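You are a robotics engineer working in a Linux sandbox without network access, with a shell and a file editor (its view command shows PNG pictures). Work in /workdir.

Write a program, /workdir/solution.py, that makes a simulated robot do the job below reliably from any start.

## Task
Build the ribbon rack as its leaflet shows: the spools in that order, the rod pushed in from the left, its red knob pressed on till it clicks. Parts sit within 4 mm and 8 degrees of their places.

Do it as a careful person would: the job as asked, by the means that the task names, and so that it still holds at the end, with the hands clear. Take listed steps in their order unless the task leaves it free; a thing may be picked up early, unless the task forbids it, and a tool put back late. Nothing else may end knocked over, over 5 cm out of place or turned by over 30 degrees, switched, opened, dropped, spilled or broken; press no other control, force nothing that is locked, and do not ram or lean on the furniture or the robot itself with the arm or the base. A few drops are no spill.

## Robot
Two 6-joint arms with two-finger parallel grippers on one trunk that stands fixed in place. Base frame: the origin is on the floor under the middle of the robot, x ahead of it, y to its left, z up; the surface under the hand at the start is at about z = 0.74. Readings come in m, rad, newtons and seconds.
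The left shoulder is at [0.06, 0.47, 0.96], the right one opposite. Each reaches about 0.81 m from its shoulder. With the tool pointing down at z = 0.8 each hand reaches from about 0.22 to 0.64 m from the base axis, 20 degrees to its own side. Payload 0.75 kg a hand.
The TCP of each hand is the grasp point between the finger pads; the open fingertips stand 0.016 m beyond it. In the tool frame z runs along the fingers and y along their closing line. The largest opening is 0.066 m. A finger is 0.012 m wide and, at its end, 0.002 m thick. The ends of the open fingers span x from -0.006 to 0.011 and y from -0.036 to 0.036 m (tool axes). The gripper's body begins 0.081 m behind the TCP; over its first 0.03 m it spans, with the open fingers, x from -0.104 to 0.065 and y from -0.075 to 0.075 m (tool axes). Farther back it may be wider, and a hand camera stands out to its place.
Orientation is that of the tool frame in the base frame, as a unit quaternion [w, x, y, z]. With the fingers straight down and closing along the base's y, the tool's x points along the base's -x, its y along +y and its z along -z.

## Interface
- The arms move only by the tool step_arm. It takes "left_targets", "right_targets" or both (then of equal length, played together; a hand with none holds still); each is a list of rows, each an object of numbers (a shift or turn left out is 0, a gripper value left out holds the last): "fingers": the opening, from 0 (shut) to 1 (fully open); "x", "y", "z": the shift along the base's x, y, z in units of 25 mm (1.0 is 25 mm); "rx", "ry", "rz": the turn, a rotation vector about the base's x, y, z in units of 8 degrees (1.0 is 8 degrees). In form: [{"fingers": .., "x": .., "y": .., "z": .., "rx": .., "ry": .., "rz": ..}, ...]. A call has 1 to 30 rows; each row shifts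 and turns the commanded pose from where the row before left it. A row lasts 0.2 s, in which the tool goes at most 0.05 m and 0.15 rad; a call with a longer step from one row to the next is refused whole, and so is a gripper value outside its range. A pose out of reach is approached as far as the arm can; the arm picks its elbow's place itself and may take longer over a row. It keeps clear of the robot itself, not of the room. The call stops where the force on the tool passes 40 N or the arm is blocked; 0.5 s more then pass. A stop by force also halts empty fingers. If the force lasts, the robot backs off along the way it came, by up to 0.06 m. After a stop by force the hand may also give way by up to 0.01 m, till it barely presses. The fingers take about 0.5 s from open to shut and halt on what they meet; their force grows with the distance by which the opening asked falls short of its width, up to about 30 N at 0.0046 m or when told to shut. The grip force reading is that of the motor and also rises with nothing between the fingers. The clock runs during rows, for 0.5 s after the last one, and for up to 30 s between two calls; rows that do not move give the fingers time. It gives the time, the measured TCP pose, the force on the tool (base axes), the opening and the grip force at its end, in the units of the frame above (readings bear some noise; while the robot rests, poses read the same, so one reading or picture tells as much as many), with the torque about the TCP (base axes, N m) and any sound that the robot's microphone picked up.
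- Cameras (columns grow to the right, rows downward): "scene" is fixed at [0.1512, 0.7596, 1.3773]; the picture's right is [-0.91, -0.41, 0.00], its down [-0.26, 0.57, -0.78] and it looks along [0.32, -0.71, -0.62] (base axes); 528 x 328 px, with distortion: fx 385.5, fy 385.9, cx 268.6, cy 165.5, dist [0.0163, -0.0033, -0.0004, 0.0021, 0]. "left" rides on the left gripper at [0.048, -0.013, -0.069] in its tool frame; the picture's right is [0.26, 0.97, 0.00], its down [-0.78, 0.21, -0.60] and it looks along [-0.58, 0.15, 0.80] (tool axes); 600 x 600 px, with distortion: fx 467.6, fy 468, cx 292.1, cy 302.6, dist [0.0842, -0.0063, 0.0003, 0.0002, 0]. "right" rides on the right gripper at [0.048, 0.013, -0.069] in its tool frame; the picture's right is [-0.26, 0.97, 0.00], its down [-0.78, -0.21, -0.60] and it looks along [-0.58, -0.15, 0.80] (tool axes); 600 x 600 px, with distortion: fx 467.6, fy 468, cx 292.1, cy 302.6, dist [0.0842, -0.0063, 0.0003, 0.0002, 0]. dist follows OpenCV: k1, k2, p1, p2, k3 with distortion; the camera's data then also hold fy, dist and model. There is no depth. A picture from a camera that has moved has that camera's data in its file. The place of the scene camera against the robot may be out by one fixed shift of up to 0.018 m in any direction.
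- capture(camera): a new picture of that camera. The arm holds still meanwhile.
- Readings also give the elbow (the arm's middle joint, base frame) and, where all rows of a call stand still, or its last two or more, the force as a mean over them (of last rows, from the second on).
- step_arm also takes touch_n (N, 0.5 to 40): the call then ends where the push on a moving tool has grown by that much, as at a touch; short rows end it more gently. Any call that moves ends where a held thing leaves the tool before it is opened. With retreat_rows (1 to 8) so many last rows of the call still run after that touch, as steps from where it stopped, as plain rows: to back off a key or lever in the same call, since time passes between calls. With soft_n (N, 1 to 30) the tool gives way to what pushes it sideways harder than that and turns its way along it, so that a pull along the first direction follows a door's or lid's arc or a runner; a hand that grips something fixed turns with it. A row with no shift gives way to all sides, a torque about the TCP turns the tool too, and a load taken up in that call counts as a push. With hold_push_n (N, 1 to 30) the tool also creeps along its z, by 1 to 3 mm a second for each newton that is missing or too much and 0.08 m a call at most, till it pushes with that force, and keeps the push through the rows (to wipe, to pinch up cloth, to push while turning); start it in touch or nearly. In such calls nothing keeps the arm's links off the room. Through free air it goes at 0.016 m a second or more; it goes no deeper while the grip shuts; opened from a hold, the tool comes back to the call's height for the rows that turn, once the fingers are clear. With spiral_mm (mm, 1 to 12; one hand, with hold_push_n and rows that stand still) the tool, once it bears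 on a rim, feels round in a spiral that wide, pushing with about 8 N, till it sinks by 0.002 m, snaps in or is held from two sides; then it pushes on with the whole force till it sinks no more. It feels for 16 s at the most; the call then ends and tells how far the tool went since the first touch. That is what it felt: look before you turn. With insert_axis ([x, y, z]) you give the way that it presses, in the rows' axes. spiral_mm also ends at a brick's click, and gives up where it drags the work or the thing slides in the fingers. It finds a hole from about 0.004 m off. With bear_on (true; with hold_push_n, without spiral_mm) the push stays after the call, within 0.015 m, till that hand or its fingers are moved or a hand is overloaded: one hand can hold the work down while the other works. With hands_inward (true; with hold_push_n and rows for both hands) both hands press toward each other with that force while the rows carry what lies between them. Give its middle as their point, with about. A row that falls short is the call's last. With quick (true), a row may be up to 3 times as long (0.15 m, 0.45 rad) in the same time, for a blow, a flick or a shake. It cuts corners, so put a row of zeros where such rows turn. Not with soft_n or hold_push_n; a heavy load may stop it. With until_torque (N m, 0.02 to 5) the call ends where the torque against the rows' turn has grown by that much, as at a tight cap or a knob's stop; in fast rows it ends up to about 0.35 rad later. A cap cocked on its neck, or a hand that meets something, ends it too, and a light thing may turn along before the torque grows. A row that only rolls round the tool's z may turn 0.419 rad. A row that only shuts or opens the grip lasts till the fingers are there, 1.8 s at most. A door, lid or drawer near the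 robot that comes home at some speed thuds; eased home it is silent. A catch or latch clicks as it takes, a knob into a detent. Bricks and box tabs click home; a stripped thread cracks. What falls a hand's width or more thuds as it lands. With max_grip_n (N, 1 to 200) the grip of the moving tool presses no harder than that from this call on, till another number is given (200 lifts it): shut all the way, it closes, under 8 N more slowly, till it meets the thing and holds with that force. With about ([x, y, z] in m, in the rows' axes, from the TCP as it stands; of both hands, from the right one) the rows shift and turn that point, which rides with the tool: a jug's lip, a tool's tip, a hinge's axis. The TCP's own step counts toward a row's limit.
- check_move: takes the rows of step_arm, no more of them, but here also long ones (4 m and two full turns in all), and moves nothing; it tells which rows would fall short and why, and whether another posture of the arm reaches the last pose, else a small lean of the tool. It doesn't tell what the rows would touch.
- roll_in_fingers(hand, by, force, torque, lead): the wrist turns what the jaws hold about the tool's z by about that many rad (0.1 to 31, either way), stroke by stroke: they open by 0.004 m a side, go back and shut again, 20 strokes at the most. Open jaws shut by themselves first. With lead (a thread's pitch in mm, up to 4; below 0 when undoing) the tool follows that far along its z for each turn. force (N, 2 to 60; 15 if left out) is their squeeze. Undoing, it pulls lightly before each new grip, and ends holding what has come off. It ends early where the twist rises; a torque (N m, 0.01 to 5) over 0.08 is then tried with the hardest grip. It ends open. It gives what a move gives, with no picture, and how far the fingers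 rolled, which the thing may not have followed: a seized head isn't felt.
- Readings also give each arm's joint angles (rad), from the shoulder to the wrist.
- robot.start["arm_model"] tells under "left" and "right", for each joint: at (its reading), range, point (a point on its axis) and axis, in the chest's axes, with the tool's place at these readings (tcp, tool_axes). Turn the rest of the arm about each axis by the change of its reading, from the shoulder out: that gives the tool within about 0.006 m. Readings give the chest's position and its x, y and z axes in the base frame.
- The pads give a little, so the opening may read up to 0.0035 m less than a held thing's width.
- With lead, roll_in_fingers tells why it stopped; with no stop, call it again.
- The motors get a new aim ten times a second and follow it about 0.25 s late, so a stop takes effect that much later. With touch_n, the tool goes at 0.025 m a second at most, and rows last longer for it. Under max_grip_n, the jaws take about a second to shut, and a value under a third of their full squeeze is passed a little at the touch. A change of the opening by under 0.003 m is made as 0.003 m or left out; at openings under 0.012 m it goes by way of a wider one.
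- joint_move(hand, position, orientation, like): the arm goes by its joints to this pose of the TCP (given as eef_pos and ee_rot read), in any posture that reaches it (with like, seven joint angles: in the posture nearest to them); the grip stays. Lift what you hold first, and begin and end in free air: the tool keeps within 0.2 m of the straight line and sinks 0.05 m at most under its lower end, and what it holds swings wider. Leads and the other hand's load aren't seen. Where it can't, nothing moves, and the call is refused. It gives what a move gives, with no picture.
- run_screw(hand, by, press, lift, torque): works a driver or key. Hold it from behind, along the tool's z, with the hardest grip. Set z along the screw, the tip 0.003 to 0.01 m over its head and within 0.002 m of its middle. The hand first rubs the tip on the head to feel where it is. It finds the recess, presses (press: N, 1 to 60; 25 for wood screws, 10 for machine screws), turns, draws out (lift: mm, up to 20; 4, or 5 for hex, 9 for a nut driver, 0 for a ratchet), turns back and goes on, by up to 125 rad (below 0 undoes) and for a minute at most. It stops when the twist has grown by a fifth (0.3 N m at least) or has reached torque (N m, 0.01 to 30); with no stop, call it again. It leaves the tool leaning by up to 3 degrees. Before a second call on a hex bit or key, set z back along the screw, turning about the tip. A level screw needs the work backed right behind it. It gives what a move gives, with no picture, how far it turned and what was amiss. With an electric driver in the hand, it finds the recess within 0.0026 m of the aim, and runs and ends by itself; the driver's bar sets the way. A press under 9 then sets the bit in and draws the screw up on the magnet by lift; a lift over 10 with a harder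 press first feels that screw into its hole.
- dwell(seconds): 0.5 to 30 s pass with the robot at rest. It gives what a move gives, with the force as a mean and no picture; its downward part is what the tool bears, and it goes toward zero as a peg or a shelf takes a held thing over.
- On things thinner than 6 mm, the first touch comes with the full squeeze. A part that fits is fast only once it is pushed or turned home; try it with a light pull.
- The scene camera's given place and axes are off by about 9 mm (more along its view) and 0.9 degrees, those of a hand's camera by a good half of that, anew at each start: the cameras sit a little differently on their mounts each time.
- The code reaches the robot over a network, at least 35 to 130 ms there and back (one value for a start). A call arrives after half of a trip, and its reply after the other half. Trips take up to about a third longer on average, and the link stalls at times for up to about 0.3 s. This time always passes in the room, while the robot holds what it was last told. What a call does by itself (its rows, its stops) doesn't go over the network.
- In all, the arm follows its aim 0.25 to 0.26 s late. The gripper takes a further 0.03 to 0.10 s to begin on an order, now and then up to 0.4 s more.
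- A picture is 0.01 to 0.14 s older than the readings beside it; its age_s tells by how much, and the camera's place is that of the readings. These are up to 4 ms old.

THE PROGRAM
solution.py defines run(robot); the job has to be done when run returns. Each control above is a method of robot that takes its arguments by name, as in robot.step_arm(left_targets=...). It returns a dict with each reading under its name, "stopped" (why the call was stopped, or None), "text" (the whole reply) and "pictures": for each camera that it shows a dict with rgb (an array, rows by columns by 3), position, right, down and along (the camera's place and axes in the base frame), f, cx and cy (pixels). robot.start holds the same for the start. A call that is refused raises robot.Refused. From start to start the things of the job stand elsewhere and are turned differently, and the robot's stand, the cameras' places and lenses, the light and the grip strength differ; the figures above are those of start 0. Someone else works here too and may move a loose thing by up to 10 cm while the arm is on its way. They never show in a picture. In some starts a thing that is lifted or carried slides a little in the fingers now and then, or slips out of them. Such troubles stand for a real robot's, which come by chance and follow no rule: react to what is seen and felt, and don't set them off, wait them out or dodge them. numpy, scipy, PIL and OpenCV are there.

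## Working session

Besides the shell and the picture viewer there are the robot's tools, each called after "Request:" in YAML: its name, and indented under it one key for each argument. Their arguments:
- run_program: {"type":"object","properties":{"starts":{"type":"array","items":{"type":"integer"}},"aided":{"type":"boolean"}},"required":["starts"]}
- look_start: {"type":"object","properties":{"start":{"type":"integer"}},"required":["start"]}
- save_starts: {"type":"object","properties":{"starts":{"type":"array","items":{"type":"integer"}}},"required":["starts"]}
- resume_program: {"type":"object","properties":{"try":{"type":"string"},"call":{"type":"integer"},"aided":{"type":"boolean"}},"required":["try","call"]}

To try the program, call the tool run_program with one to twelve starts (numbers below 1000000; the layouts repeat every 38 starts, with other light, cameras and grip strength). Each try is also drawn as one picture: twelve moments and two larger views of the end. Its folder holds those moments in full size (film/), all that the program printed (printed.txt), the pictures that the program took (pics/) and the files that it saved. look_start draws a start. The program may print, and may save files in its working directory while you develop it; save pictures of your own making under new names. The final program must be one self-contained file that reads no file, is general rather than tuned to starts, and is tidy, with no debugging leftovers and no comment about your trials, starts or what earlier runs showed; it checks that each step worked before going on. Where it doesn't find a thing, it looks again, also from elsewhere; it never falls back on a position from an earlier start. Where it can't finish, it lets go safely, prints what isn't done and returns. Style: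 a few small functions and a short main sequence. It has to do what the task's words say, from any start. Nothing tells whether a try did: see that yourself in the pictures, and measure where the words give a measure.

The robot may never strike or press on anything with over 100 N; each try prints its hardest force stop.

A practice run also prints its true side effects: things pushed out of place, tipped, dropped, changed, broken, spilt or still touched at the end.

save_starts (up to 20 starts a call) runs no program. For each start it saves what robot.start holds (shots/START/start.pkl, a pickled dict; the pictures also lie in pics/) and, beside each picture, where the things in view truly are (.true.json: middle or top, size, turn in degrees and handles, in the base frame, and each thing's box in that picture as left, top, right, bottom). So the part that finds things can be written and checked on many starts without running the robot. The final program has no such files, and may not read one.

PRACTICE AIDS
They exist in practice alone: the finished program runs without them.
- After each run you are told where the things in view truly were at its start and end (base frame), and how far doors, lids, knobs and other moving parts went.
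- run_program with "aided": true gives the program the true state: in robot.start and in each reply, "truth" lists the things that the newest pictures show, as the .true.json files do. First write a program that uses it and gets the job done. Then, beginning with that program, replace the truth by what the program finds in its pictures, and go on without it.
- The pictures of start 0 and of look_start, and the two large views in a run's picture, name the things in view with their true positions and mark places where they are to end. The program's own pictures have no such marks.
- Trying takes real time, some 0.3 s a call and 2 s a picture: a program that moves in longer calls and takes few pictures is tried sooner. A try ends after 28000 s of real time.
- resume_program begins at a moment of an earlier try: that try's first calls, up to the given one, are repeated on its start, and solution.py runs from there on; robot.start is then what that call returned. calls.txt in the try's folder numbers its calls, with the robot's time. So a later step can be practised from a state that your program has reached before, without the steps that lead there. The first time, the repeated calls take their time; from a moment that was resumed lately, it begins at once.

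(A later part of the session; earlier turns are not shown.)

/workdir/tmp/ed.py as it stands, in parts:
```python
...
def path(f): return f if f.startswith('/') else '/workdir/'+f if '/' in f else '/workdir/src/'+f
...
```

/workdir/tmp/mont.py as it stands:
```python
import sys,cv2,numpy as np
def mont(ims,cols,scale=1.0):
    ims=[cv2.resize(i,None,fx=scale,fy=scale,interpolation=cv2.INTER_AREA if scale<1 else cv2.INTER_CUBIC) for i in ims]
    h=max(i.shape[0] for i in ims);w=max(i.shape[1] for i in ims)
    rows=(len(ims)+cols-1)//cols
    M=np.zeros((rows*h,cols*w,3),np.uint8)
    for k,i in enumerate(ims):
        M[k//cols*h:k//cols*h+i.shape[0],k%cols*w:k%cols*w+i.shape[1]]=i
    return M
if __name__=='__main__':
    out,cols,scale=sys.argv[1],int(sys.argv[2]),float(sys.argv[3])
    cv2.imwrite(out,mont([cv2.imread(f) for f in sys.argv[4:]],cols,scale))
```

Request:
run_program:
  starts: [1037,1040,1043,1044,1045,1046,1047,1049,1050,1055,1056,1058]
  aided: true

```text
start 1037: the program ran to its end; ended at 1203 s after 801 calls; force stops 0; side effects: none; picture: runs/027_start1037/film.png
truly, at the start (base frame, m): end plate middle [0.389, -0.128, 0.779], turned -107.0 degrees; end plate middle [0.374, -0.174, 0.779], turned -107.0 degrees; measuring bar middle [0.306, 0.062, 0.749], turned -77.0 degrees; ribbon spool middle [0.533, -0.142, 0.771], turned -179.0 degrees; ribbon spool middle [0.532, -0.07, 0.771], turned -179.0 degrees; ribbon spool middle [0.534, -0.178, 0.771], turned -179.0 degrees; ribbon spool middle [0.533, -0.106, 0.771], turned -179.0 degrees; ribbon rod middle [0.288, 0.286, 0.748], turned 90.0 degrees; rod knob middle [0.422, 0.257, 0.751], turned 122.0 degrees; slotted holder middle [0.399, -0.157, 0.75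], turned -107.0 degrees; ribbon rack base middle [0.443, 0.095, 0.762], turned -90.0 degrees; card reel holder middle [0.533, -0.124, 0.751], turned -89.0 degrees; ribbon rack leaflet middle [0.719, -0.005, 0.873], turned -80.0 degrees; cone holder middle [0.445, 0.485, 0.76], turned 0.0 degrees
truly, at the end (base frame, m): end plate middle [0.437, 0.179, 0.779], turned -90.0 degrees; end plate middle [0.438, 0.009, 0.779], turned -90.0 degrees; measuring bar middle [0.404, 0.094, 0.776], turned -90.0 degrees; ribbon spool middle [0.456, 0.148, 0.791], turned 0.0 degrees; ribbon spool middle [0.455, 0.112, 0.791], turned 0.0 degrees; ribbon spool middle [0.455, 0.076, 0.791], turned -180.0 degrees; ribbon spool middle [0.456, 0.04, 0.791], turned 0.0 degrees; ribbon rod middle [0.456, 0.098, 0.791], turned 0.0 degrees; rod knob middle [0.456, -0.007, 0.791], turned 0.0 degrees; slotted holder middle [0.399, -0.157, 0.75], turned -107.0 degrees; ribbon rack base middle [0.443, 0.094, 0.762], turned -90.0 degrees; card reel holder middle [0.533, -0.127, 0.751], turned -88.0 degrees; cone holder middle [0.445, 0.485, 0.76], turned 0.0 degrees; pin holder middle [0.335, 0.53, 0.751], turned -90.0 degrees
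PLAN drop {'teal spool': 0, 'pink spool': 2, 'left end plate': 0} move ['right end plate']
DROP left end plate at [ 392. -130.  802.] rel base [ -54. -225.   39.] low 27
Trouble: emulated drop
MOVE right end plate [-29. -74.]
Trouble: the right end plate is not where it was expected
DROP pink spool at [251.  20. 781.] rel base [-195.  -75.   19.] low 15
Trouble: emulated drop
DROP teal spool at [ 535. -178.  788.] rel base [  89. -274.   25.] low 22
Trouble: emulated drop
!! 786 step_arm None ['heard: snap']
The rack is built.
calls 802 clock 1202.9 real 2188 cpu 208

start 1040: the program crashed; ended at 3014 s after 574 calls; force stops 0; side effects: none; picture: runs/027_start1040/film.png
truly, at the start (base frame, m): end plate middle [0.379, -0.249, 0.779], turned -81.0 degrees; end plate middle [0.387, -0.296, 0.779], turned -81.0 degrees; measuring bar middle [0.298, -0.07, 0.749], turned -95.0 degrees; ribbon spool middle [0.513, -0.258, 0.771], turned 168.0 degrees; ribbon spool middle [0.528, -0.188, 0.771], turned 168.0 degrees; ribbon spool middle [0.506, -0.294, 0.771], turned 168.0 degrees; ribbon spool middle [0.52, -0.223, 0.771], turned 168.0 degrees; ribbon rod middle [0.243, 0.217, 0.748], turned 84.0 degrees; rod knob middle [0.343, 0.045, 0.751], turned 177.0 degrees; slotted holder middle [0.401, -0.269, 0.75], turned -81.0 degrees; card reel holder middle [0.517, -0.241, 0.751], turned -102.0 degrees; ribbon rack base middle [0.443, -0.005, 0.762], turned -90.0 degrees; ribbon rack leaflet middle [0.687, 0.074, 0.873], turned -99.0 degrees; spool pin middle [0.335, 0.39, 0.781], turned 0.0 degrees; cone holder middle [0.445, 0.385, 0.76], turned 0.0 degrees
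truly, at the end (base frame, m): end plate middle [0.438, 0.08, 0.779], turned -90.0 degrees; end plate middle [0.437, -0.091, 0.779], turned -90.0 degrees; measuring bar middle [0.404, -0.006, 0.776], turned -90.0 degrees; ribbon spool middle [0.456, 0.049, 0.791], turned 0.0 degrees; ribbon spool middle [0.456, 0.012, 0.791], turned 0.0 degrees; ribbon spool middle [0.519, -0.226, 0.771], turned 167.0 degrees; ribbon rod middle [0.243, 0.217, 0.748], turned 84.0 degrees; rod knob middle [0.343, 0.045, 0.751], turned 177.0 degrees; ribbon rack base middle [0.443, -0.005, 0.762], turned -90.0 degrees; ribbon rack leaflet middle [0.687, 0.074, 0.873], turned -99.0 degrees; card reel holder middle [0.515, -0.244, 0.751], turned -102.0 degrees; slotted holder middle [0.4, -0.269, 0.75], turned -81.0 degrees; cone holder middle [0.445, 0.385, 0.76], turned 0.0 degrees; spool pin middle [0.335, 0.39, 0.781], turned 0.0 degrees; pin holder middle [0.335, 0.43, 0.751], turned -90.0 degrees; cone holder middle [0.52, 0.435, 0.76], turned 0.0 degrees
PLAN drop {'rod': 3, 'yellow spool': 6, 'left end plate': 4} move ['teal spool']
DROP left end plate at [262.  52. 798.] rel base [-180.   58.   35.] low 23
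Trouble: emulated drop
Trouble: the left end plate was not found
Trouble: the left end plate was not found
Trouble: the left end plate was not found
Trouble: the left end plate was not found
DROP yellow spool at [455.   8. 822.] rel base [10. 16. 59.] low 55
Trouble: emulated drop
calls 575 clock 3013.5 real 5848 cpu 2246
Traceback (most recent call last):
  File "solution.py", line 1758, in run
    _run(_Robot(robot))
    ~~~~^^^^^^^^^^^^^^^
  File "solution.py", line 1556, in run
    {ROD: thread, KNOB: press}.get(part.kind, put)(bench, fetch(bench, part))
                                                          ~~~~~^^^^^^^^^^^^^
  File "solution.py", line 1323, in fetch
    pick_up(bench, leg)
    ~~~~~~~^^^^^^^^^^^^
  File "solution.py", line 1313, in pick_up
    grasp(bench, arm, part, leg.take)
    ~~~~~^^^^^^^^^^^^^^^^^^^^^^^^^^^^
  File "solution.py", line 1739, in g
    return f(*a, **k)
  File "solution.py", line 1261, in grasp
    sight(bench, arm, part, 5, 5)
    ~~~~~^^^^^^^^^^^^^^^^^^^^^^^^
  File "solution.py", line 1235, in sight
    view = arm.look()
  File "solution.py", line 676, in look
    picture = self.robot.capture(camera=self.side)['pictures'][self.side]
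              ~~~~~~~~~~~~~~~~~~^^^^^^^^^^^^^^^^^^
  File "solution.py", line 1644, in call
    raise SystemError('dev time limit')
SystemError: dev time limit

start 1043: the program ran to its end; ended at 1205 s after 696 calls; force stops 0; side effects: none; picture: runs/027_start1043/film.png
truly, at the start (base frame, m): end plate middle [0.327, -0.21, 0.779], turned -75.0 degrees; end plate middle [0.339, -0.256, 0.779], turned -75.0 degrees; measuring bar middle [0.366, -0.059, 0.749], turned -110.0 degrees; ribbon spool middle [0.579, -0.271, 0.771], turned -173.0 degrees; ribbon spool middle [0.57, -0.2, 0.771], turned -173.0 degrees; ribbon spool middle [0.583, -0.307, 0.771], turned -173.0 degrees; ribbon spool middle [0.575, -0.236, 0.771], turned -173.0 degrees; ribbon rod middle [0.306, 0.164, 0.748], turned 98.0 degrees; rod knob middle [0.459, 0.166, 0.751], turned 119.0 degrees; slotted holder middle [0.351, -0.228, 0.75], turned -75.0 degrees; ribbon rack base middle [0.493, -0.005, 0.762], turned -90.0 degrees; card reel holder middle [0.577, -0.253, 0.751], turned -83.0 degrees; spool pin middle [0.385, 0.39, 0.781], turned 0.0 degrees; spool pin middle [0.385, 0.43, 0.781], turned 0.0 degrees
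truly, at the end (base frame, m): end plate middle [0.486, -0.091, 0.779], turned -91.0 degrees; end plate middle [0.49, 0.079, 0.779], turned -91.0 degrees; measuring bar middle [0.455, -0.006, 0.776], turned -91.0 degrees; ribbon spool middle [0.508, 0.047, 0.791], turned -1.0 degrees; ribbon spool middle [0.507, 0.011, 0.791], turned -1.0 degrees; ribbon spool middle [0.506, -0.024, 0.791], turned -1.0 degrees; ribbon spool middle [0.506, -0.06, 0.791], turned -1.0 degrees; ribbon rod middle [0.507, -0.004, 0.791], turned -1.0 degrees; rod knob middle [0.504, -0.109, 0.791], turned 177.0 degrees; slotted holder middle [0.351, -0.23, 0.75], turned -75.0 degrees; pin holder middle [0.385, 0.43, 0.751], turned -90.0 degrees; cone holder middle [0.495, 0.385, 0.76], turned 0.0 degrees; ribbon rack base middle [0.495, -0.006, 0.762], turned -91.0 degrees; card reel holder middle [0.576, -0.255, 0.751], turned -83.0 degrees; cone holder middle [0.49, 0.465, 0.76], turned 0.0 degrees; square post middle [0.299, 0.525, 0.746], turned 89.0 degrees
PLAN drop {'pink spool': 6, 'left end plate': 2, 'yellow spool': 6} move ['right end plate']
DROP left end plate at [322.  22. 807.] rel base [-173.   26.   44.] low 32
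Trouble: emulated drop
MOVE right end plate [ 17. -26.]
Trouble: the right end plate is not where it was expected
DROP pink spool at [508.  47. 858.] rel base [13. 51. 95.] low 91
Trouble: emulated drop
DROP yellow spool at [507.  11. 823.] rel base [11. 17. 60.] low 57
Trouble: emulated drop
rod caught 180 [  1.4 186.2   0.3]
!! 681 step_arm None ['heard: snap']
The rack is built.
calls 697 clock 1204.8 real 2662 cpu 391

start 1044: the program ran to its end; ended at 1445 s after 868 calls; force stops 0; side effects: none; picture: runs/027_start1044/film.png
truly, at the start (base frame, m): end plate middle [0.333, -0.24, 0.779], turned -95.0 degrees; end plate middle [0.329, -0.288, 0.779], turned -95.0 degrees; measuring bar middle [0.266, -0.086, 0.749], turned -117.0 degrees; ribbon spool middle [0.455, -0.268, 0.771], turned 173.0 degrees; ribbon spool middle [0.464, -0.197, 0.771], turned 173.0 degrees; ribbon spool middle [0.451, -0.304, 0.771], turned 173.0 degrees; ribbon spool middle [0.46, -0.233, 0.771], turned 173.0 degrees; ribbon rod middle [0.282, 0.198, 0.748], turned 80.0 degrees; rod knob middle [0.406, 0.155, 0.751], turned 133.0 degrees; ribbon rack base middle [0.443, -0.005, 0.762], turned -90.0 degrees; slotted holder middle [0.35, -0.266, 0.75], turned -95.0 degrees; card reel holder middle [0.458, -0.25, 0.751], turned -97.0 degrees; spool pin middle [0.335, 0.39, 0.781], turned 0.0 degrees; ribbon rack leaflet middle [0.699, 0.058, 0.873], turned -95.0 degrees; cone holder middle [0.445, 0.385, 0.76], turned 0.0 degrees; pin holder middle [0.335, 0.43, 0.751], turned -90.0 degrees
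truly, at the end (base frame, m): end plate middle [0.436, 0.078, 0.779], turned -89.0 degrees; end plate middle [0.44, -0.092, 0.779], turned -89.0 degrees; measuring bar middle [0.404, -0.008, 0.776], turned -89.0 degrees; ribbon spool middle [0.455, 0.048, 0.791], turned 1.0 degrees; ribbon spool middle [0.456, 0.012, 0.791], turned 1.0 degrees; ribbon spool middle [0.457, -0.024, 0.791], turned 1.0 degrees; ribbon spool middle [0.458, -0.06, 0.791], turned 1.0 degrees; ribbon rod middle [0.456, -0.004, 0.791], turned 2.0 degrees; rod knob middle [0.459, -0.109, 0.791], turned -179.0 degrees; slotted holder middle [0.349, -0.268, 0.75], turned -96.0 degrees; spool pin middle [0.335, 0.39, 0.781], turned 0.0 degrees; card reel holder middle [0.456, -0.256, 0.751], turned -97.0 degrees; pin holder middle [0.335, 0.43, 0.751], turned -90.0 degrees; ribbon rack base middle [0.445, -0.007, 0.762], turned -89.0 degrees; spool pin middle [0.335, 0.47, 0.781], turned 0.0 degrees; cone holder middle [0.52, 0.435, 0.76], turned 0.0 degrees
PLAN drop {'measuring bar': 2, 'knob': 4, 'left end plate': 3} move ['rod']
DROP left end plate at [291.  49. 778.] rel base [-152.   55.   15.] low 2
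Trouble: emulated drop
Trouble: the left end plate was not found
DROP measuring bar at [402.  -9. 879.] rel base [-42.  -2. 116.] low 128
!! 267 step_arm None ['heard: thud']
Trouble: emulated drop
on rim measuring bar [ 2.  -1.6  5.2]
on rim measuring bar [ 2.1 -1.3  9.8]
MOVE rod [  3. -37.]
Trouble: the rod is not where it was expected
DROP knob at [343. -69. 760.] rel base [-99. -60.  -3.] low 9
Trouble: emulated drop
!! 853 step_arm None ['heard: snap']
The rack is built.
calls 869 clock 1445.0 real 3061 cpu 414

start 1045: the program ran to its end; ended at 1213 s after 728 calls; force stops 0; side effects: none; picture: runs/027_start1045/film.png
truly, at the start (base frame, m): end plate middle [0.273, -0.23, 0.779], turned -64.0 degrees; end plate middle [0.293, -0.274, 0.779], turned -64.0 degrees; measuring bar middle [0.244, -0.025, 0.749], turned 126.0 degrees; ribbon spool middle [0.442, -0.252, 0.771], turned 161.0 degrees; ribbon spool middle [0.466, -0.184, 0.771], turned 161.0 degrees; ribbon spool middle [0.43, -0.285, 0.771], turned 161.0 degrees; ribbon spool middle [0.454, -0.218, 0.771], turned 161.0 degrees; ribbon rod middle [0.221, 0.218, 0.748], turned 96.0 degrees; rod knob middle [0.293, 0.15, 0.751], turned 125.0 degrees; card reel holder middle [0.448, -0.235, 0.751], turned -109.0 degrees; ribbon rack base middle [0.393, -0.005, 0.762], turned -90.0 degrees; slotted holder middle [0.3, -0.244, 0.75], turned -64.0 degrees; ribbon rack leaflet middle [0.661, -0.044, 0.873], turned -77.0 degrees
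truly, at the end (base frame, m): end plate middle [0.387, 0.08, 0.779], turned -90.0 degrees; end plate middle [0.387, -0.09, 0.779], turned -90.0 degrees; measuring bar middle [0.354, -0.006, 0.776], turned 90.0 degrees; ribbon spool middle [0.405, 0.049, 0.791], turned 0.0 degrees; ribbon spool middle [0.406, 0.013, 0.791], turned 0.0 degrees; ribbon spool middle [0.406, -0.023, 0.791], turned -180.0 degrees; ribbon spool middle [0.406, -0.059, 0.791], turned 0.0 degrees; ribbon rod middle [0.406, -0.002, 0.791], turned 0.0 degrees; rod knob middle [0.406, -0.107, 0.791], turned -180.0 degrees; slotted holder middle [0.299, -0.245, 0.75], turned -65.0 degrees; spool pin middle [0.285, 0.39, 0.781], turned 0.0 degrees; card reel holder middle [0.445, -0.24, 0.751], turned -109.0 degrees; spool pin middle [0.285, 0.43, 0.781], turned 0.0 degrees; ribbon rack base middle [0.394, -0.005, 0.762], turned -90.0 degrees; pin holder middle [0.285, 0.43, 0.751], turned -90.0 degrees; spool pin middle [0.285, 0.47, 0.781], turned 0.0 degrees
PLAN drop {'knob': 1, 'pink spool': 4, 'yellow spool': 0} move ['right end plate']
MOVE right end plate [48. 51.]
Trouble: the right end plate is not where it was expected
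DROP pink spool at [410.  49. 825.] rel base [12. 55. 63.] low 59
Trouble: emulated drop
DROP yellow spool at [ 467. -187.  790.] rel base [  68. -181.   28.] low 24
Trouble: emulated drop
DROP knob at [293. 152. 791.] rel base [-104.  158.   28.] low 40
Trouble: emulated drop
!! 713 step_arm None ['heard: snap']
The rack is built.
calls 729 clock 1212.6 real 2685 cpu 416

start 1046: the program ran to its end; ended at 1450 s after 660 calls; force stops 0; side effects: none; picture: runs/027_start1046/film.png
truly, at the start (base frame, m): end plate middle [0.377, -0.25, 0.779], turned -101.0 degrees; end plate middle [0.368, -0.297, 0.779], turned -101.0 degrees; measuring bar middle [0.351, -0.075, 0.749], turned -104.0 degrees; ribbon spool middle [0.579, -0.32, 0.771], turned -159.0 degrees; ribbon spool middle [0.553, -0.253, 0.771], turned -159.0 degrees; ribbon spool middle [0.592, -0.354, 0.771], turned -159.0 degrees; ribbon spool middle [0.566, -0.287, 0.771], turned -159.0 degrees; ribbon rod middle [0.309, 0.179, 0.748], turned 104.0 degrees; rod knob middle [0.484, 0.119, 0.751], turned -172.0 degrees; ribbon rack base middle [0.493, -0.055, 0.762], turned -90.0 degrees; slotted holder middle [0.391, -0.277, 0.75], turned -101.0 degrees; spool pin middle [0.385, 0.34, 0.781], turned 0.0 degrees; spool pin middle [0.385, 0.38, 0.781], turned 0.0 degrees; cone holder middle [0.495, 0.335, 0.76], turned 0.0 degrees; pin holder middle [0.385, 0.38, 0.751], turned -90.0 degrees; card reel holder middle [0.573, -0.304, 0.751], turned -69.0 degrees
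truly, at the end (base frame, m): end plate middle [0.488, -0.142, 0.779], turned -90.0 degrees; end plate middle [0.489, 0.027, 0.779], turned -90.0 degrees; measuring bar middle [0.456, -0.058, 0.776], turned -90.0 degrees; ribbon spool middle [0.508, -0.003, 0.791], turned 0.0 degrees; ribbon spool middle [0.508, -0.04, 0.791], turned 0.0 degrees; ribbon spool middle [0.507, -0.075, 0.791], turned 0.0 degrees; ribbon spool middle [0.507, -0.112, 0.791], turned 180.0 degrees; ribbon rod middle [0.507, -0.054, 0.791], turned 0.0 degrees; rod knob middle [0.507, -0.159, 0.791], turned 0.0 degrees; spool pin middle [0.385, 0.34, 0.781], turned 0.0 degrees; slotted holder middle [0.389, -0.278, 0.75], turned -100.0 degrees; pin holder middle [0.385, 0.38, 0.751], turned -90.0 degrees; cone holder middle [0.495, 0.335, 0.76], turned 0.0 degrees; ribbon rack base middle [0.495, -0.057, 0.762], turned -90.0 degrees; cone holder middle [0.49, 0.415, 0.76], turned 0.0 degrees; card reel holder middle [0.572, -0.304, 0.751], turned -69.0 degrees
PLAN drop {'pink spool': 6, 'left end plate': 2, 'yellow spool': 6} move ['right end plate']
DROP left end plate at [326.  45. 809.] rel base [-165.  100.   46.] low 34
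Trouble: emulated drop
Trouble: the left end plate was not found
on rim left end plate [ 0.4 -1.1 12.2]
MOVE right end plate [ 17. -26.]
DROP pink spool at [504.  -7. 822.] rel base [11. 52. 58.] low 55
Trouble: emulated drop
DROP yellow spool at [507. -41. 825.] rel base [13. 19. 62.] low 59
Trouble: emulated drop
!! 645 step_arm None ['heard: snap']
The rack is built.
calls 661 clock 1450.3 real 3608 cpu 767

start 1047: the program ran to its end; ended at 1244 s after 755 calls; force stops 0; side effects: none; picture: runs/027_start1047/film.png
truly, at the start (base frame, m): end plate middle [0.308, -0.193, 0.779], turned -104.0 degrees; end plate middle [0.296, -0.239, 0.779], turned -104.0 degrees; measuring bar middle [0.27, 0.006, 0.749], turned 59.0 degrees; ribbon spool middle [0.449, -0.21, 0.771], turned 164.0 degrees; ribbon spool middle [0.469, -0.141, 0.771], turned 164.0 degrees; ribbon spool middle [0.44, -0.245, 0.771], turned 164.0 degrees; ribbon spool middle [0.459, -0.175, 0.771], turned 164.0 degrees; ribbon rod middle [0.3, 0.222, 0.748], turned 94.0 degrees; rod knob middle [0.372, 0.188, 0.751], turned 146.0 degrees; ribbon rack base middle [0.443, 0.045, 0.762], turned -90.0 degrees; slotted holder middle [0.32, -0.22, 0.75], turned -104.0 degrees; card reel holder middle [0.454, -0.193, 0.751], turned -106.0 degrees; ribbon rack leaflet middle [0.695, -0.054, 0.873], turned -83.0 degrees; spool pin middle [0.335, 0.44, 0.781], turned 0.0 degrees; cone holder middle [0.445, 0.435, 0.76], turned 0.0 degrees
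truly, at the end (base frame, m): end plate middle [0.438, 0.128, 0.779], turned -90.0 degrees; end plate middle [0.437, -0.042, 0.779], turned -90.0 degrees; measuring bar middle [0.404, 0.043, 0.776], turned 90.0 degrees; ribbon spool middle [0.456, 0.097, 0.791], turned 0.0 degrees; ribbon spool middle [0.456, 0.061, 0.791], turned 180.0 degrees; ribbon spool middle [0.456, 0.026, 0.791], turned 0.0 degrees; ribbon spool middle [0.456, -0.01, 0.791], turned 0.0 degrees; ribbon rod middle [0.456, 0.046, 0.791], turned 0.0 degrees; rod knob middle [0.455, -0.059, 0.791], turned 0.0 degrees; slotted holder middle [0.319, -0.225, 0.75], turned -103.0 degrees; card reel holder middle [0.447, -0.205, 0.751], turned -106.0 degrees; ribbon rack base middle [0.444, 0.043, 0.762], turned -90.0 degrees; spool pin middle [0.335, 0.44, 0.781], turned 0.0 degrees; spool pin middle [0.335, 0.48, 0.781], turned 0.0 degrees; pin holder middle [0.335, 0.48, 0.751], turned -90.0 degrees; spool pin middle [0.335, 0.52, 0.781], turned 0.0 degrees
PLAN drop {'knob': 1, 'pink spool': 4, 'yellow spool': 0} move ['right end plate']
MOVE right end plate [48. 51.]
Trouble: the right end plate is not where it was expected
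DROP pink spool at [245.  83. 787.] rel base [-201.   40.   24.] low 20
Trouble: emulated drop
DROP yellow spool at [ 472. -141.  770.] rel base [  26. -187.    7.] low 4
Trouble: emulated drop
rod caught 180 [ -0.7 190.   -2.6]
DROP knob at [365. 146. 858.] rel base [-81. 104.  95.] low 107
!! 630 step_arm None ['heard: thud']
Trouble: emulated drop
!! 740 step_arm None ['heard: snap']
The rack is built.
calls 756 clock 1244.0 real 2677 cpu 392

start 1049: the program ran to its end; ended at 853 s after 541 calls; force stops 0; side effects: none; picture: runs/027_start1049/film.png
truly, at the start (base frame, m): end plate middle [0.352, -0.259, 0.779], turned -76.0 degrees; end plate middle [0.364, -0.306, 0.779], turned -76.0 degrees; measuring bar middle [0.297, -0.111, 0.749], turned -58.0 degrees; ribbon spool middle [0.47, -0.25, 0.771], turned -179.0 degrees; ribbon spool middle [0.469, -0.178, 0.771], turned -179.0 degrees; ribbon spool middle [0.47, -0.286, 0.771], turned -179.0 degrees; ribbon spool middle [0.469, -0.214, 0.771], turned -179.0 degrees; ribbon rod middle [0.277, 0.178, 0.748], turned 70.0 degrees; rod knob middle [0.356, 0.009, 0.751], turned 152.0 degrees; ribbon rack base middle [0.443, -0.005, 0.762], turned -90.0 degrees; slotted holder middle [0.376, -0.278, 0.75], turned -76.0 degrees; card reel holder middle [0.469, -0.232, 0.751], turned -89.0 degrees; ribbon rack leaflet middle [0.659, 0.085, 0.873], turned -88.0 degrees
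truly, at the end (base frame, m): end plate middle [0.437, -0.089, 0.779], turned -91.0 degrees; end plate middle [0.44, 0.081, 0.779], turned -91.0 degrees; measuring bar middle [0.405, -0.003, 0.776], turned -91.0 degrees; ribbon spool middle [0.458, 0.05, 0.791], turned -1.0 degrees; ribbon spool middle [0.457, 0.013, 0.791], turned -1.0 degrees; ribbon spool middle [0.456, -0.023, 0.791], turned -1.0 degrees; ribbon spool middle [0.456, -0.059, 0.791], turned -1.0 degrees; ribbon rod middle [0.457, -0.002, 0.791], turned -1.0 degrees; rod knob middle [0.455, -0.107, 0.791], turned -1.0 degrees; slotted holder middle [0.373, -0.28, 0.75], turned -77.0 degrees; card reel holder middle [0.468, -0.24, 0.751], turned -90.0 degrees; pin holder middle [0.335, 0.43, 0.751], turned -90.0 degrees; ribbon rack base middle [0.445, -0.004, 0.762], turned -91.0 degrees; spool pin middle [0.335, 0.47, 0.781], turned 0.0 degrees; ribbon rack leaflet middle [0.659, 0.085, 0.873], turned -88.0 degrees; square post middle [0.249, 0.525, 0.746], turned 89.0 degrees
PLAN drop {'right end plate': 5, 'purple spool': 4, 'yellow spool': 3} move ['rod']
DROP right end plate at [435. -88. 805.] rel base [ -8. -85.  42.] low 30
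Trouble: emulated drop
DROP yellow spool at [456.  20. 827.] rel base [12. 21. 64.] low 60
Trouble: emulated drop
DROP purple spool at [455. -54. 827.] rel base [ 11. -53.  64.] low 61
Trouble: emulated drop
MOVE rod [ 45. -20.]
!! 526 step_arm None ['heard: snap']
The rack is built.
calls 542 clock 853.1 real 1756 cpu 193

start 1050: the program ran to its end; ended at 1093 s after 703 calls; force stops 0; side effects: none; picture: runs/027_start1050/film.png
truly, at the start (base frame, m): end plate middle [0.411, -0.249, 0.779], turned -102.0 degrees; end plate middle [0.401, -0.296, 0.779], turned -102.0 degrees; measuring bar middle [0.322, -0.056, 0.749], turned -60.0 degrees; ribbon spool middle [0.532, -0.24, 0.771], turned -172.0 degrees; ribbon spool middle [0.522, -0.169, 0.771], turned -172.0 degrees; ribbon spool middle [0.537, -0.276, 0.771], turned -172.0 degrees; ribbon spool middle [0.527, -0.205, 0.771], turned -172.0 degrees; ribbon rod middle [0.332, 0.21, 0.748], turned 79.0 degrees; rod knob middle [0.459, 0.193, 0.751], turned -176.0 degrees; slotted holder middle [0.424, -0.276, 0.75], turned -102.0 degrees; ribbon rack base middle [0.493, -0.005, 0.762], turned -90.0 degrees; card reel holder middle [0.53, -0.222, 0.751], turned -82.0 degrees; cone holder middle [0.495, 0.385, 0.76], turned 0.0 degrees; pin holder middle [0.385, 0.43, 0.751], turned -90.0 degrees
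truly, at the end (base frame, m): end plate middle [0.489, 0.078, 0.779], turned -89.0 degrees; end plate middle [0.491, -0.092, 0.779], turned -89.0 degrees; measuring bar middle [0.456, -0.008, 0.776], turned -89.0 degrees; ribbon spool middle [0.507, 0.047, 0.791], turned 1.0 degrees; ribbon spool middle [0.508, 0.011, 0.791], turned 1.0 degrees; ribbon spool middle [0.508, -0.025, 0.791], turned 1.0 degrees; ribbon spool middle [0.509, -0.06, 0.791], turned 1.0 degrees; ribbon rod middle [0.508, -0.004, 0.791], turned -179.0 degrees; rod knob middle [0.509, -0.109, 0.791], turned 1.0 degrees; slotted holder middle [0.424, -0.276, 0.75], turned -102.0 degrees; spool pin middle [0.385, 0.39, 0.781], turned 0.0 degrees; card reel holder middle [0.53, -0.224, 0.751], turned -82.0 degrees; pin holder middle [0.385, 0.43, 0.751], turned -90.0 degrees; cone holder middle [0.495, 0.385, 0.76], turned 0.0 degrees; ribbon rack base middle [0.496, -0.007, 0.762], turned -89.0 degrees; cone holder middle [0.49, 0.465, 0.76], turned 0.0 degrees
PLAN drop {'pink spool': 6, 'left end plate': 2, 'yellow spool': 6} move ['right end plate']
DROP left end plate at [354.  20. 810.] rel base [-140.   29.   47.] low 35
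Trouble: emulated drop
MOVE right end plate [ 17. -26.]
Trouble: the right end plate is not where it was expected
DROP pink spool at [509.  39. 859.] rel base [12. 51. 96.] low 93
Trouble: emulated drop
DROP yellow spool at [509.   7. 826.] rel base [12. 18. 63.] low 59
Trouble: emulated drop
!! 688 step_arm None ['heard: snap']
The rack is built.
calls 704 clock 1093.3 real 2273 cpu 276

start 1055: the program ran to its end; ended at 1116 s after 765 calls; force stops 0; side effects: none; picture: runs/027_start1055/film.png
truly, at the start (base frame, m): end plate middle [0.291, -0.181, 0.779], turned -76.0 degrees; end plate middle [0.303, -0.228, 0.779], turned -76.0 degrees; measuring bar middle [0.285, -0.028, 0.749], turned -127.0 degrees; ribbon spool middle [0.531, -0.213, 0.771], turned -163.0 degrees; ribbon spool middle [0.51, -0.145, 0.771], turned -163.0 degrees; ribbon spool middle [0.542, -0.248, 0.771], turned -163.0 degrees; ribbon spool middle [0.521, -0.179, 0.771], turned -163.0 degrees; ribbon rod middle [0.274, 0.271, 0.748], turned 99.0 degrees; rod knob middle [0.359, 0.233, 0.751], turned 140.0 degrees; ribbon rack base middle [0.443, 0.045, 0.762], turned -90.0 degrees; slotted holder middle [0.315, -0.2, 0.75], turned -76.0 degrees; card reel holder middle [0.526, -0.196, 0.751], turned -73.0 degrees; spool pin middle [0.335, 0.44, 0.781], turned 0.0 degrees
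truly, at the end (base frame, m): end plate middle [0.431, -0.048, 0.779], turned -91.0 degrees; end plate middle [0.435, 0.122, 0.779], turned -91.0 degrees; measuring bar middle [0.4, 0.038, 0.776], turned -91.0 degrees; ribbon spool middle [0.453, 0.091, 0.791], turned -1.0 degrees; ribbon spool middle [0.452, 0.055, 0.791], turned -1.0 degrees; ribbon spool middle [0.452, 0.019, 0.791], turned -1.0 degrees; ribbon spool middle [0.451, -0.017, 0.791], turned 179.0 degrees; ribbon rod middle [0.452, 0.04, 0.791], turned 179.0 degrees; slotted holder middle [0.314, -0.202, 0.75], turned -76.0 degrees; spool pin middle [0.335, 0.44, 0.781], turned 0.0 degrees; ribbon rack base middle [0.44, 0.037, 0.762], turned -91.0 degrees; card reel holder middle [0.524, -0.199, 0.751], turned -72.0 degrees; cone holder middle [0.445, 0.435, 0.76], turned 0.0 degrees; pin holder middle [0.335, 0.48, 0.751], turned -90.0 degrees; cone holder middle [0.52, 0.485, 0.76], turned 0.0 degrees
PLAN drop {'right end plate': 5, 'purple spool': 4, 'yellow spool': 3} move ['rod']
DROP right end plate at [441. -44. 810.] rel base [ -5. -87.  47.] low 35
Trouble: emulated drop
DROP yellow spool at [251. -11. 772.] rel base [-190.  -46.    9.] low 5
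Trouble: emulated drop
DROP purple spool at [451. -22. 823.] rel base [  8. -56.  60.] low 56
Trouble: emulated drop
MOVE rod [ 45. -20.]
Trouble: the rod is not where it was expected
rod caught 180 [  0.4 186.4  -0.3]
!! 750 step_arm None ['heard: snap']
The rack is built.
calls 766 clock 1116.4 real 2086 cpu 188

start 1056: the program ran to its end; ended at 1580 s after 858 calls; force stops 0; side effects: none; picture: runs/027_start1056/film.png
truly, at the start (base frame, m): end plate middle [0.342, -0.188, 0.779], turned -73.0 degrees; end plate middle [0.356, -0.234, 0.779], turned -73.0 degrees; measuring bar middle [0.315, -0.005, 0.749], turned 79.0 degrees; ribbon spool middle [0.488, -0.192, 0.771], turned 156.0 degrees; ribbon spool middle [0.517, -0.126, 0.771], turned 156.0 degrees; ribbon spool middle [0.473, -0.225, 0.771], turned 156.0 degrees; ribbon spool middle [0.502, -0.159, 0.771], turned 156.0 degrees; ribbon rod middle [0.279, 0.252, 0.748], turned 112.0 degrees; rod knob middle [0.242, 0.089, 0.751], turned 149.0 degrees; ribbon rack base middle [0.443, 0.045, 0.762], turned -90.0 degrees; slotted holder middle [0.367, -0.206, 0.75], turned -73.0 degrees; card reel holder middle [0.495, -0.176, 0.751], turned -114.0 degrees; spool pin middle [0.335, 0.44, 0.781], turned 0.0 degrees; ribbon rack leaflet middle [0.696, 0.101, 0.873], turned -97.0 degrees; cone holder middle [0.445, 0.435, 0.76], turned 0.0 degrees; spool pin middle [0.335, 0.48, 0.781], turned 0.0 degrees
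truly, at the end (base frame, m): end plate middle [0.437, -0.04, 0.779], turned -90.0 degrees; end plate middle [0.436, 0.13, 0.779], turned -90.0 degrees; measuring bar middle [0.403, 0.045, 0.776], turned 90.0 degrees; ribbon spool middle [0.455, 0.099, 0.791], turned 0.0 degrees; ribbon spool middle [0.455, 0.063, 0.791], turned -180.0 degrees; ribbon spool middle [0.455, 0.028, 0.791], turned 0.0 degrees; ribbon spool middle [0.455, -0.009, 0.791], turned 0.0 degrees; ribbon rod middle [0.455, 0.048, 0.791], turned 180.0 degrees; rod knob middle [0.455, -0.057, 0.791], turned 180.0 degrees; slotted holder middle [0.366, -0.208, 0.75], turned -74.0 degrees; card reel holder middle [0.492, -0.181, 0.751], turned -114.0 degrees; spool pin middle [0.335, 0.44, 0.781], turned 0.0 degrees; ribbon rack base middle [0.443, 0.045, 0.762], turned -90.0 degrees; spool pin middle [0.335, 0.48, 0.781], turned 0.0 degrees; cone holder middle [0.445, 0.435, 0.76], turned 0.0 degrees; pin holder middle [0.335, 0.48, 0.751], turned -90.0 degrees
PLAN drop {'measuring bar': 2, 'knob': 4, 'left end plate': 3} move ['rod']
DROP left end plate at [267.  37. 778.] rel base [-178.   -4.   15.] low 3
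Trouble: emulated drop
DROP measuring bar at [409.  40. 880.] rel base [-39.  -1. 117.] low 130
Trouble: emulated drop
MOVE rod [  3. -37.]
Trouble: the rod is not where it was expected
DROP knob at [278.  82. 758.] rel base [-169.   41.   -5.] low 7
Trouble: emulated drop
!! 843 step_arm None ['heard: snap']
The rack is built.
calls 859 clock 1580.0 real 3688 cpu 711

start 1058: the program ran to its end; ended at 1389 s after 757 calls; force stops 0; side effects: none; picture: runs/027_start1058/film.png
truly, at the start (base frame, m): end plate middle [0.339, -0.113, 0.779], turned -116.0 degrees; end plate middle [0.319, -0.156, 0.779], turned -116.0 degrees; measuring bar middle [0.239, 0.027, 0.749], turned -99.0 degrees; ribbon spool middle [0.479, -0.209, 0.771], turned 178.0 degrees; ribbon spool middle [0.481, -0.137, 0.771], turned 178.0 degrees; ribbon spool middle [0.477, -0.245, 0.771], turned 178.0 degrees; ribbon spool middle [0.48, -0.173, 0.771], turned 178.0 degrees; ribbon rod middle [0.265, 0.262, 0.748], turned 91.0 degrees; rod knob middle [0.424, 0.223, 0.751], turned 138.0 degrees; slotted holder middle [0.346, -0.143, 0.75], turned -116.0 degrees; card reel holder middle [0.479, -0.191, 0.751], turned -92.0 degrees; ribbon rack base middle [0.393, 0.045, 0.762], turned -90.0 degrees; ribbon rack leaflet middle [0.654, -0.046, 0.873], turned -84.0 degrees
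truly, at the end (base frame, m): end plate middle [0.387, -0.038, 0.779], turned -89.0 degrees; end plate middle [0.386, 0.132, 0.779], turned -89.0 degrees; measuring bar middle [0.353, 0.046, 0.776], turned -89.0 degrees; ribbon spool middle [0.405, 0.1, 0.791], turned -179.0 degrees; ribbon spool middle [0.405, 0.064, 0.791], turned 1.0 degrees; ribbon spool middle [0.405, 0.028, 0.791], turned 1.0 degrees; ribbon spool middle [0.406, -0.008, 0.791], turned 1.0 degrees; ribbon rod middle [0.405, 0.05, 0.791], turned 0.0 degrees; rod knob middle [0.406, -0.055, 0.791], turned 179.0 degrees; slotted holder middle [0.343, -0.147, 0.75], turned -115.0 degrees; card reel holder middle [0.478, -0.193, 0.751], turned -92.0 degrees; ribbon rack base middle [0.393, 0.047, 0.762], turned -89.0 degrees; spool pin middle [0.285, 0.44, 0.781], turned 0.0 degrees; cone holder middle [0.395, 0.435, 0.76], turned 0.0 degrees; spool pin middle [0.285, 0.48, 0.781], turned 0.0 degrees; pin holder middle [0.285, 0.48, 0.751], turned -90.0 degrees
PLAN drop {'measuring bar': 2, 'knob': 4, 'left end plate': 3} move ['rod']
DROP left end plate at [279.   5. 776.] rel base [-112.  -33.   13.] low 1
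Trouble: emulated drop
DROP measuring bar at [282.  19. 783.] rel base [-111.  -20.   19.] low 32
Trouble: emulated drop
Trouble: the measuring bar is not where it was expected
Trouble: the measuring bar is not where it was expected
MOVE rod [  3. -37.]
Trouble: the rod is not where it was expected
DROP knob at [280.  21. 758.] rel base [-112.  -18.   -5.] low 7
Trouble: emulated drop
!! 742 step_arm None ['heard: snap']
The rack is built.
calls 758 clock 1388.9 real 3232 cpu 588
```

```bash
cd /workdir; for r in 1040 1044 1046 1056; do echo "### $r"; awk '/DROP left end/{f=1} f{print} /== grasp/{if(f) exit}' runs/027_start$r/log.txt | grep -E "left end plate|==|Trouble" | sed -E 's/ +/ /g; s/step \[[^]]*\] //' | cut -c1-150 | head -14; done
```

```text
### 1040
DROP left end plate at [262. 52. 798.] rel base [-180. 58. 35.] low 23
Trouble: emulated drop
 == recover #77 t=158 
 == locate #83 t=165 left end plate
 ov16 #85 l left end plate ok m 0.98 d 0.97 sh 1.00 su 0 at [243.7 50.7 773. ] yaw 90.1 ERR [ 0.7 -0.3 -2. ] (yaw -89.0 tilt 0)
 == locate #85 t=168 left end plate
Trouble: the left end plate was not found
 == recover #129 t=666 
 == locate #131 t=697 left end plate
 ov43 #157 l left end plate ok m 0.78 d 0.69 sh 1.00 su 1 at [522.3 -95.4 835.4] yaw 70.0 ERR [135.3 200.6 56.4] (yaw -81.0 tilt 0)
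 ov47 #166 r left end plate ok m 0.98 d 0.78 sh 1.00 su 0 at [244.6 49.7 774.6] yaw 89.6 ERR [ 1.6 -1.3 -0.4] (yaw -89.0 tilt 0)
 ov49 #170 r left end plate ok m 0.98 d 0.97 sh 0.65 su 0 at [263.9 431. 804.4] yaw -1.7 ERR [ 20.9 380. 29.4] (yaw -89.0 tilt 0)
 ov51 #175 l left end plate ok m 0.99 d 0.89 sh 0.93 su 0 at [248.1 477.1 796. ] yaw 178.4 ERR [ 5.1 426.1 21. ] (yaw -89.0 tilt 0)
 ov54 #181 l left end plate ok m 0.96 d 0.91 sh 1.00 su 0 at [261.1 476.8 792.4] yaw 178.5 ERR [ 18.1 425.8 17.4] (yaw -89.0 tilt 0)
### 1044
DROP left end plate at [291. 49. 778.] rel base [-152. 55. 15.] low 2
Trouble: emulated drop
 == recover #46 t=119 
 == set_down #48 t=121 right left end plate tcp [304. -80. 802.] yaw 60 tilt 10 lean -0
 jolt left end plate
 ov13 #50 r left end plate ok m 0.96 d 0.91 sh 0.45 su 1 at [304.5 -79.2 810.2] yaw 150.1 ERR [-0.5 -0.2 0.2] (yaw -30.0 tilt 0)
 ov14 #57 r left end plate ok m 0.97 d 0.86 sh 0.81 su 1 at [301.8 -86.5 774.9] yaw 149.8 ERR [-0.2 -0.5 -0.1] (yaw -30.0 tilt 0)
 == locate #57 t=137 left end plate
Trouble: the left end plate was not found
 == recover #100 t=281 
 == locate #102 t=286 left end plate
 ov36 #115 r left end plate ok m 0.83 d 0.74 sh 0.99 su 0 at [ 329.2 -288.5 775.1] yaw 84.2 ERR [ 0.2 -0.5 -3.9] (yaw -95.0 tilt 0)
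 ov39 #121 r left end plate ok m 0.99 d 0.88 sh 1.00 su 0 at [302. -86.9 775. ] yaw 149.7 ERR [-0. -0.9 -0. ] (yaw -30.0 tilt 0)
 ov40 #123 r left end plate ok m 0.96 d 0.91 sh 1.00 su 0 at [302. -87.6 775. ] yaw 149.5 ERR [-0. -1.6 0. ] (yaw -30.0 tilt 0)
### 1046
DROP left end plate at [326. 45. 809.] rel base [-165. 100. 46.] low 34
Trouble: emulated drop
 == recover #46 t=108 
 == locate #52 t=116 left end plate
 ov14 #54 r left end plate ok m 1.00 d 1.00 sh 1.00 su 0 at [326.5 44.7 773.5] yaw 104.7 ERR [-1.5 0.7 -1.5] (yaw -75.0 tilt 0)
 == locate #54 t=118 left end plate
 ov16 #58 r left end plate ok m 0.85 d 0.85 sh 1.00 su 0 at [311.7 378.1 795.4] yaw -1.2 ERR [-16.3 334.1 20.4] (yaw -75.0 tilt 0)
 ov20 #68 r left end plate ok m 1.00 d 1.00 sh 0.89 su 0 at [ 374.4 -250.7 776.8] yaw 78.6 ERR [-2.6 0.3 -2.2] (yaw -101.0 tilt 0)
 ov23 #74 r left end plate ok m 0.99 d 0.78 sh 0.84 su 0 at [325.4 44. 775.5] yaw 102.8 ERR [-2.6 0. 0.5] (yaw -75.0 tilt 0)
 ov26 #80 r left end plate ok m 0.86 d 0.87 sh 0.56 su 0 at [295.5 375.7 807.5] yaw -2.0 ERR [-32.5 331.7 32.5] (yaw -75.0 tilt 0)
Trouble: the left end plate was not found
 == recover #80 t=447 
 == locate #82 t=479 left end plate
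 ov30 #92 r left end plate ok m 1.00 d 1.00 sh 0.88 su 0 at [ 373.7 -251.4 777.8] yaw 78.7 ERR [-3.3 -0.4 -1.2] (yaw -101.0 tilt 0)
### 1056
DROP left end plate at [267. 37. 778.] rel base [-178. -4. 15.] low 3
Trouble: emulated drop
 == recover #46 t=105 
 == set_down #48 t=106 right left end plate tcp [247. 8. 801.] yaw 75 tilt 10 lean 0
 jolt left end plate
 ov13 #50 r left end plate ok m 0.97 d 0.87 sh 0.45 su 2 at [245.9 10. 800.8] yaw 165.4 ERR [ 2.9 -4. -3.2] (yaw -14.0 tilt 0)
 ov14 #57 r left end plate ok m 0.93 d 0.92 sh 0.86 su 0 at [245. 1.7 775. ] yaw 165.6 ERR [ 2. -3.3 -0. ] (yaw -14.0 tilt 0)
 == locate #57 t=121 left end plate
 ov20 #71 r left end plate ok m 0.81 d 0.90 sh 1.00 su 0 at [ 345. -193.2 775.1] yaw 106.0 ERR [ 3. -4.2 -3.9] (yaw -74.0 tilt 0)
 ov22 #75 r left end plate ok m 0.91 d 0.80 sh 0.58 su 0 at [245.8 2.2 775. ] yaw 165.8 ERR [ 2.8 -2.8 0. ] (yaw -14.0 tilt 0)
 ov23 #77 r left end plate ok m 0.86 d 0.86 sh 1.00 su 0 at [245.7 1.3 775. ] yaw 165.6 ERR [ 2.7 -3.7 0. ] (yaw -14.0 tilt 0)
 leg left end plate left 0.4 False
 == grasp #78 t=193 left left end plate w 0.01 tcp [247. 8. 802.] yaw 76 tilt 10 lean -0
```

```bash
cd /workdir; python3 - <<'E'
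import cv2,sys
sys.path.insert(0,'tmp')
from mont import mont
ims=[cv2.imread(f'runs/027_start{r}/ov_{i:03d}.jpg') for r,i in [(1040,16),(1040,17),(1040,43),(1040,49),(1044,15),(1046,15),(1046,16),(1056,15)]]
cv2.imwrite('tmp/a.png',mont(ims,4,0.75))
E
```

```text
(no output)
```

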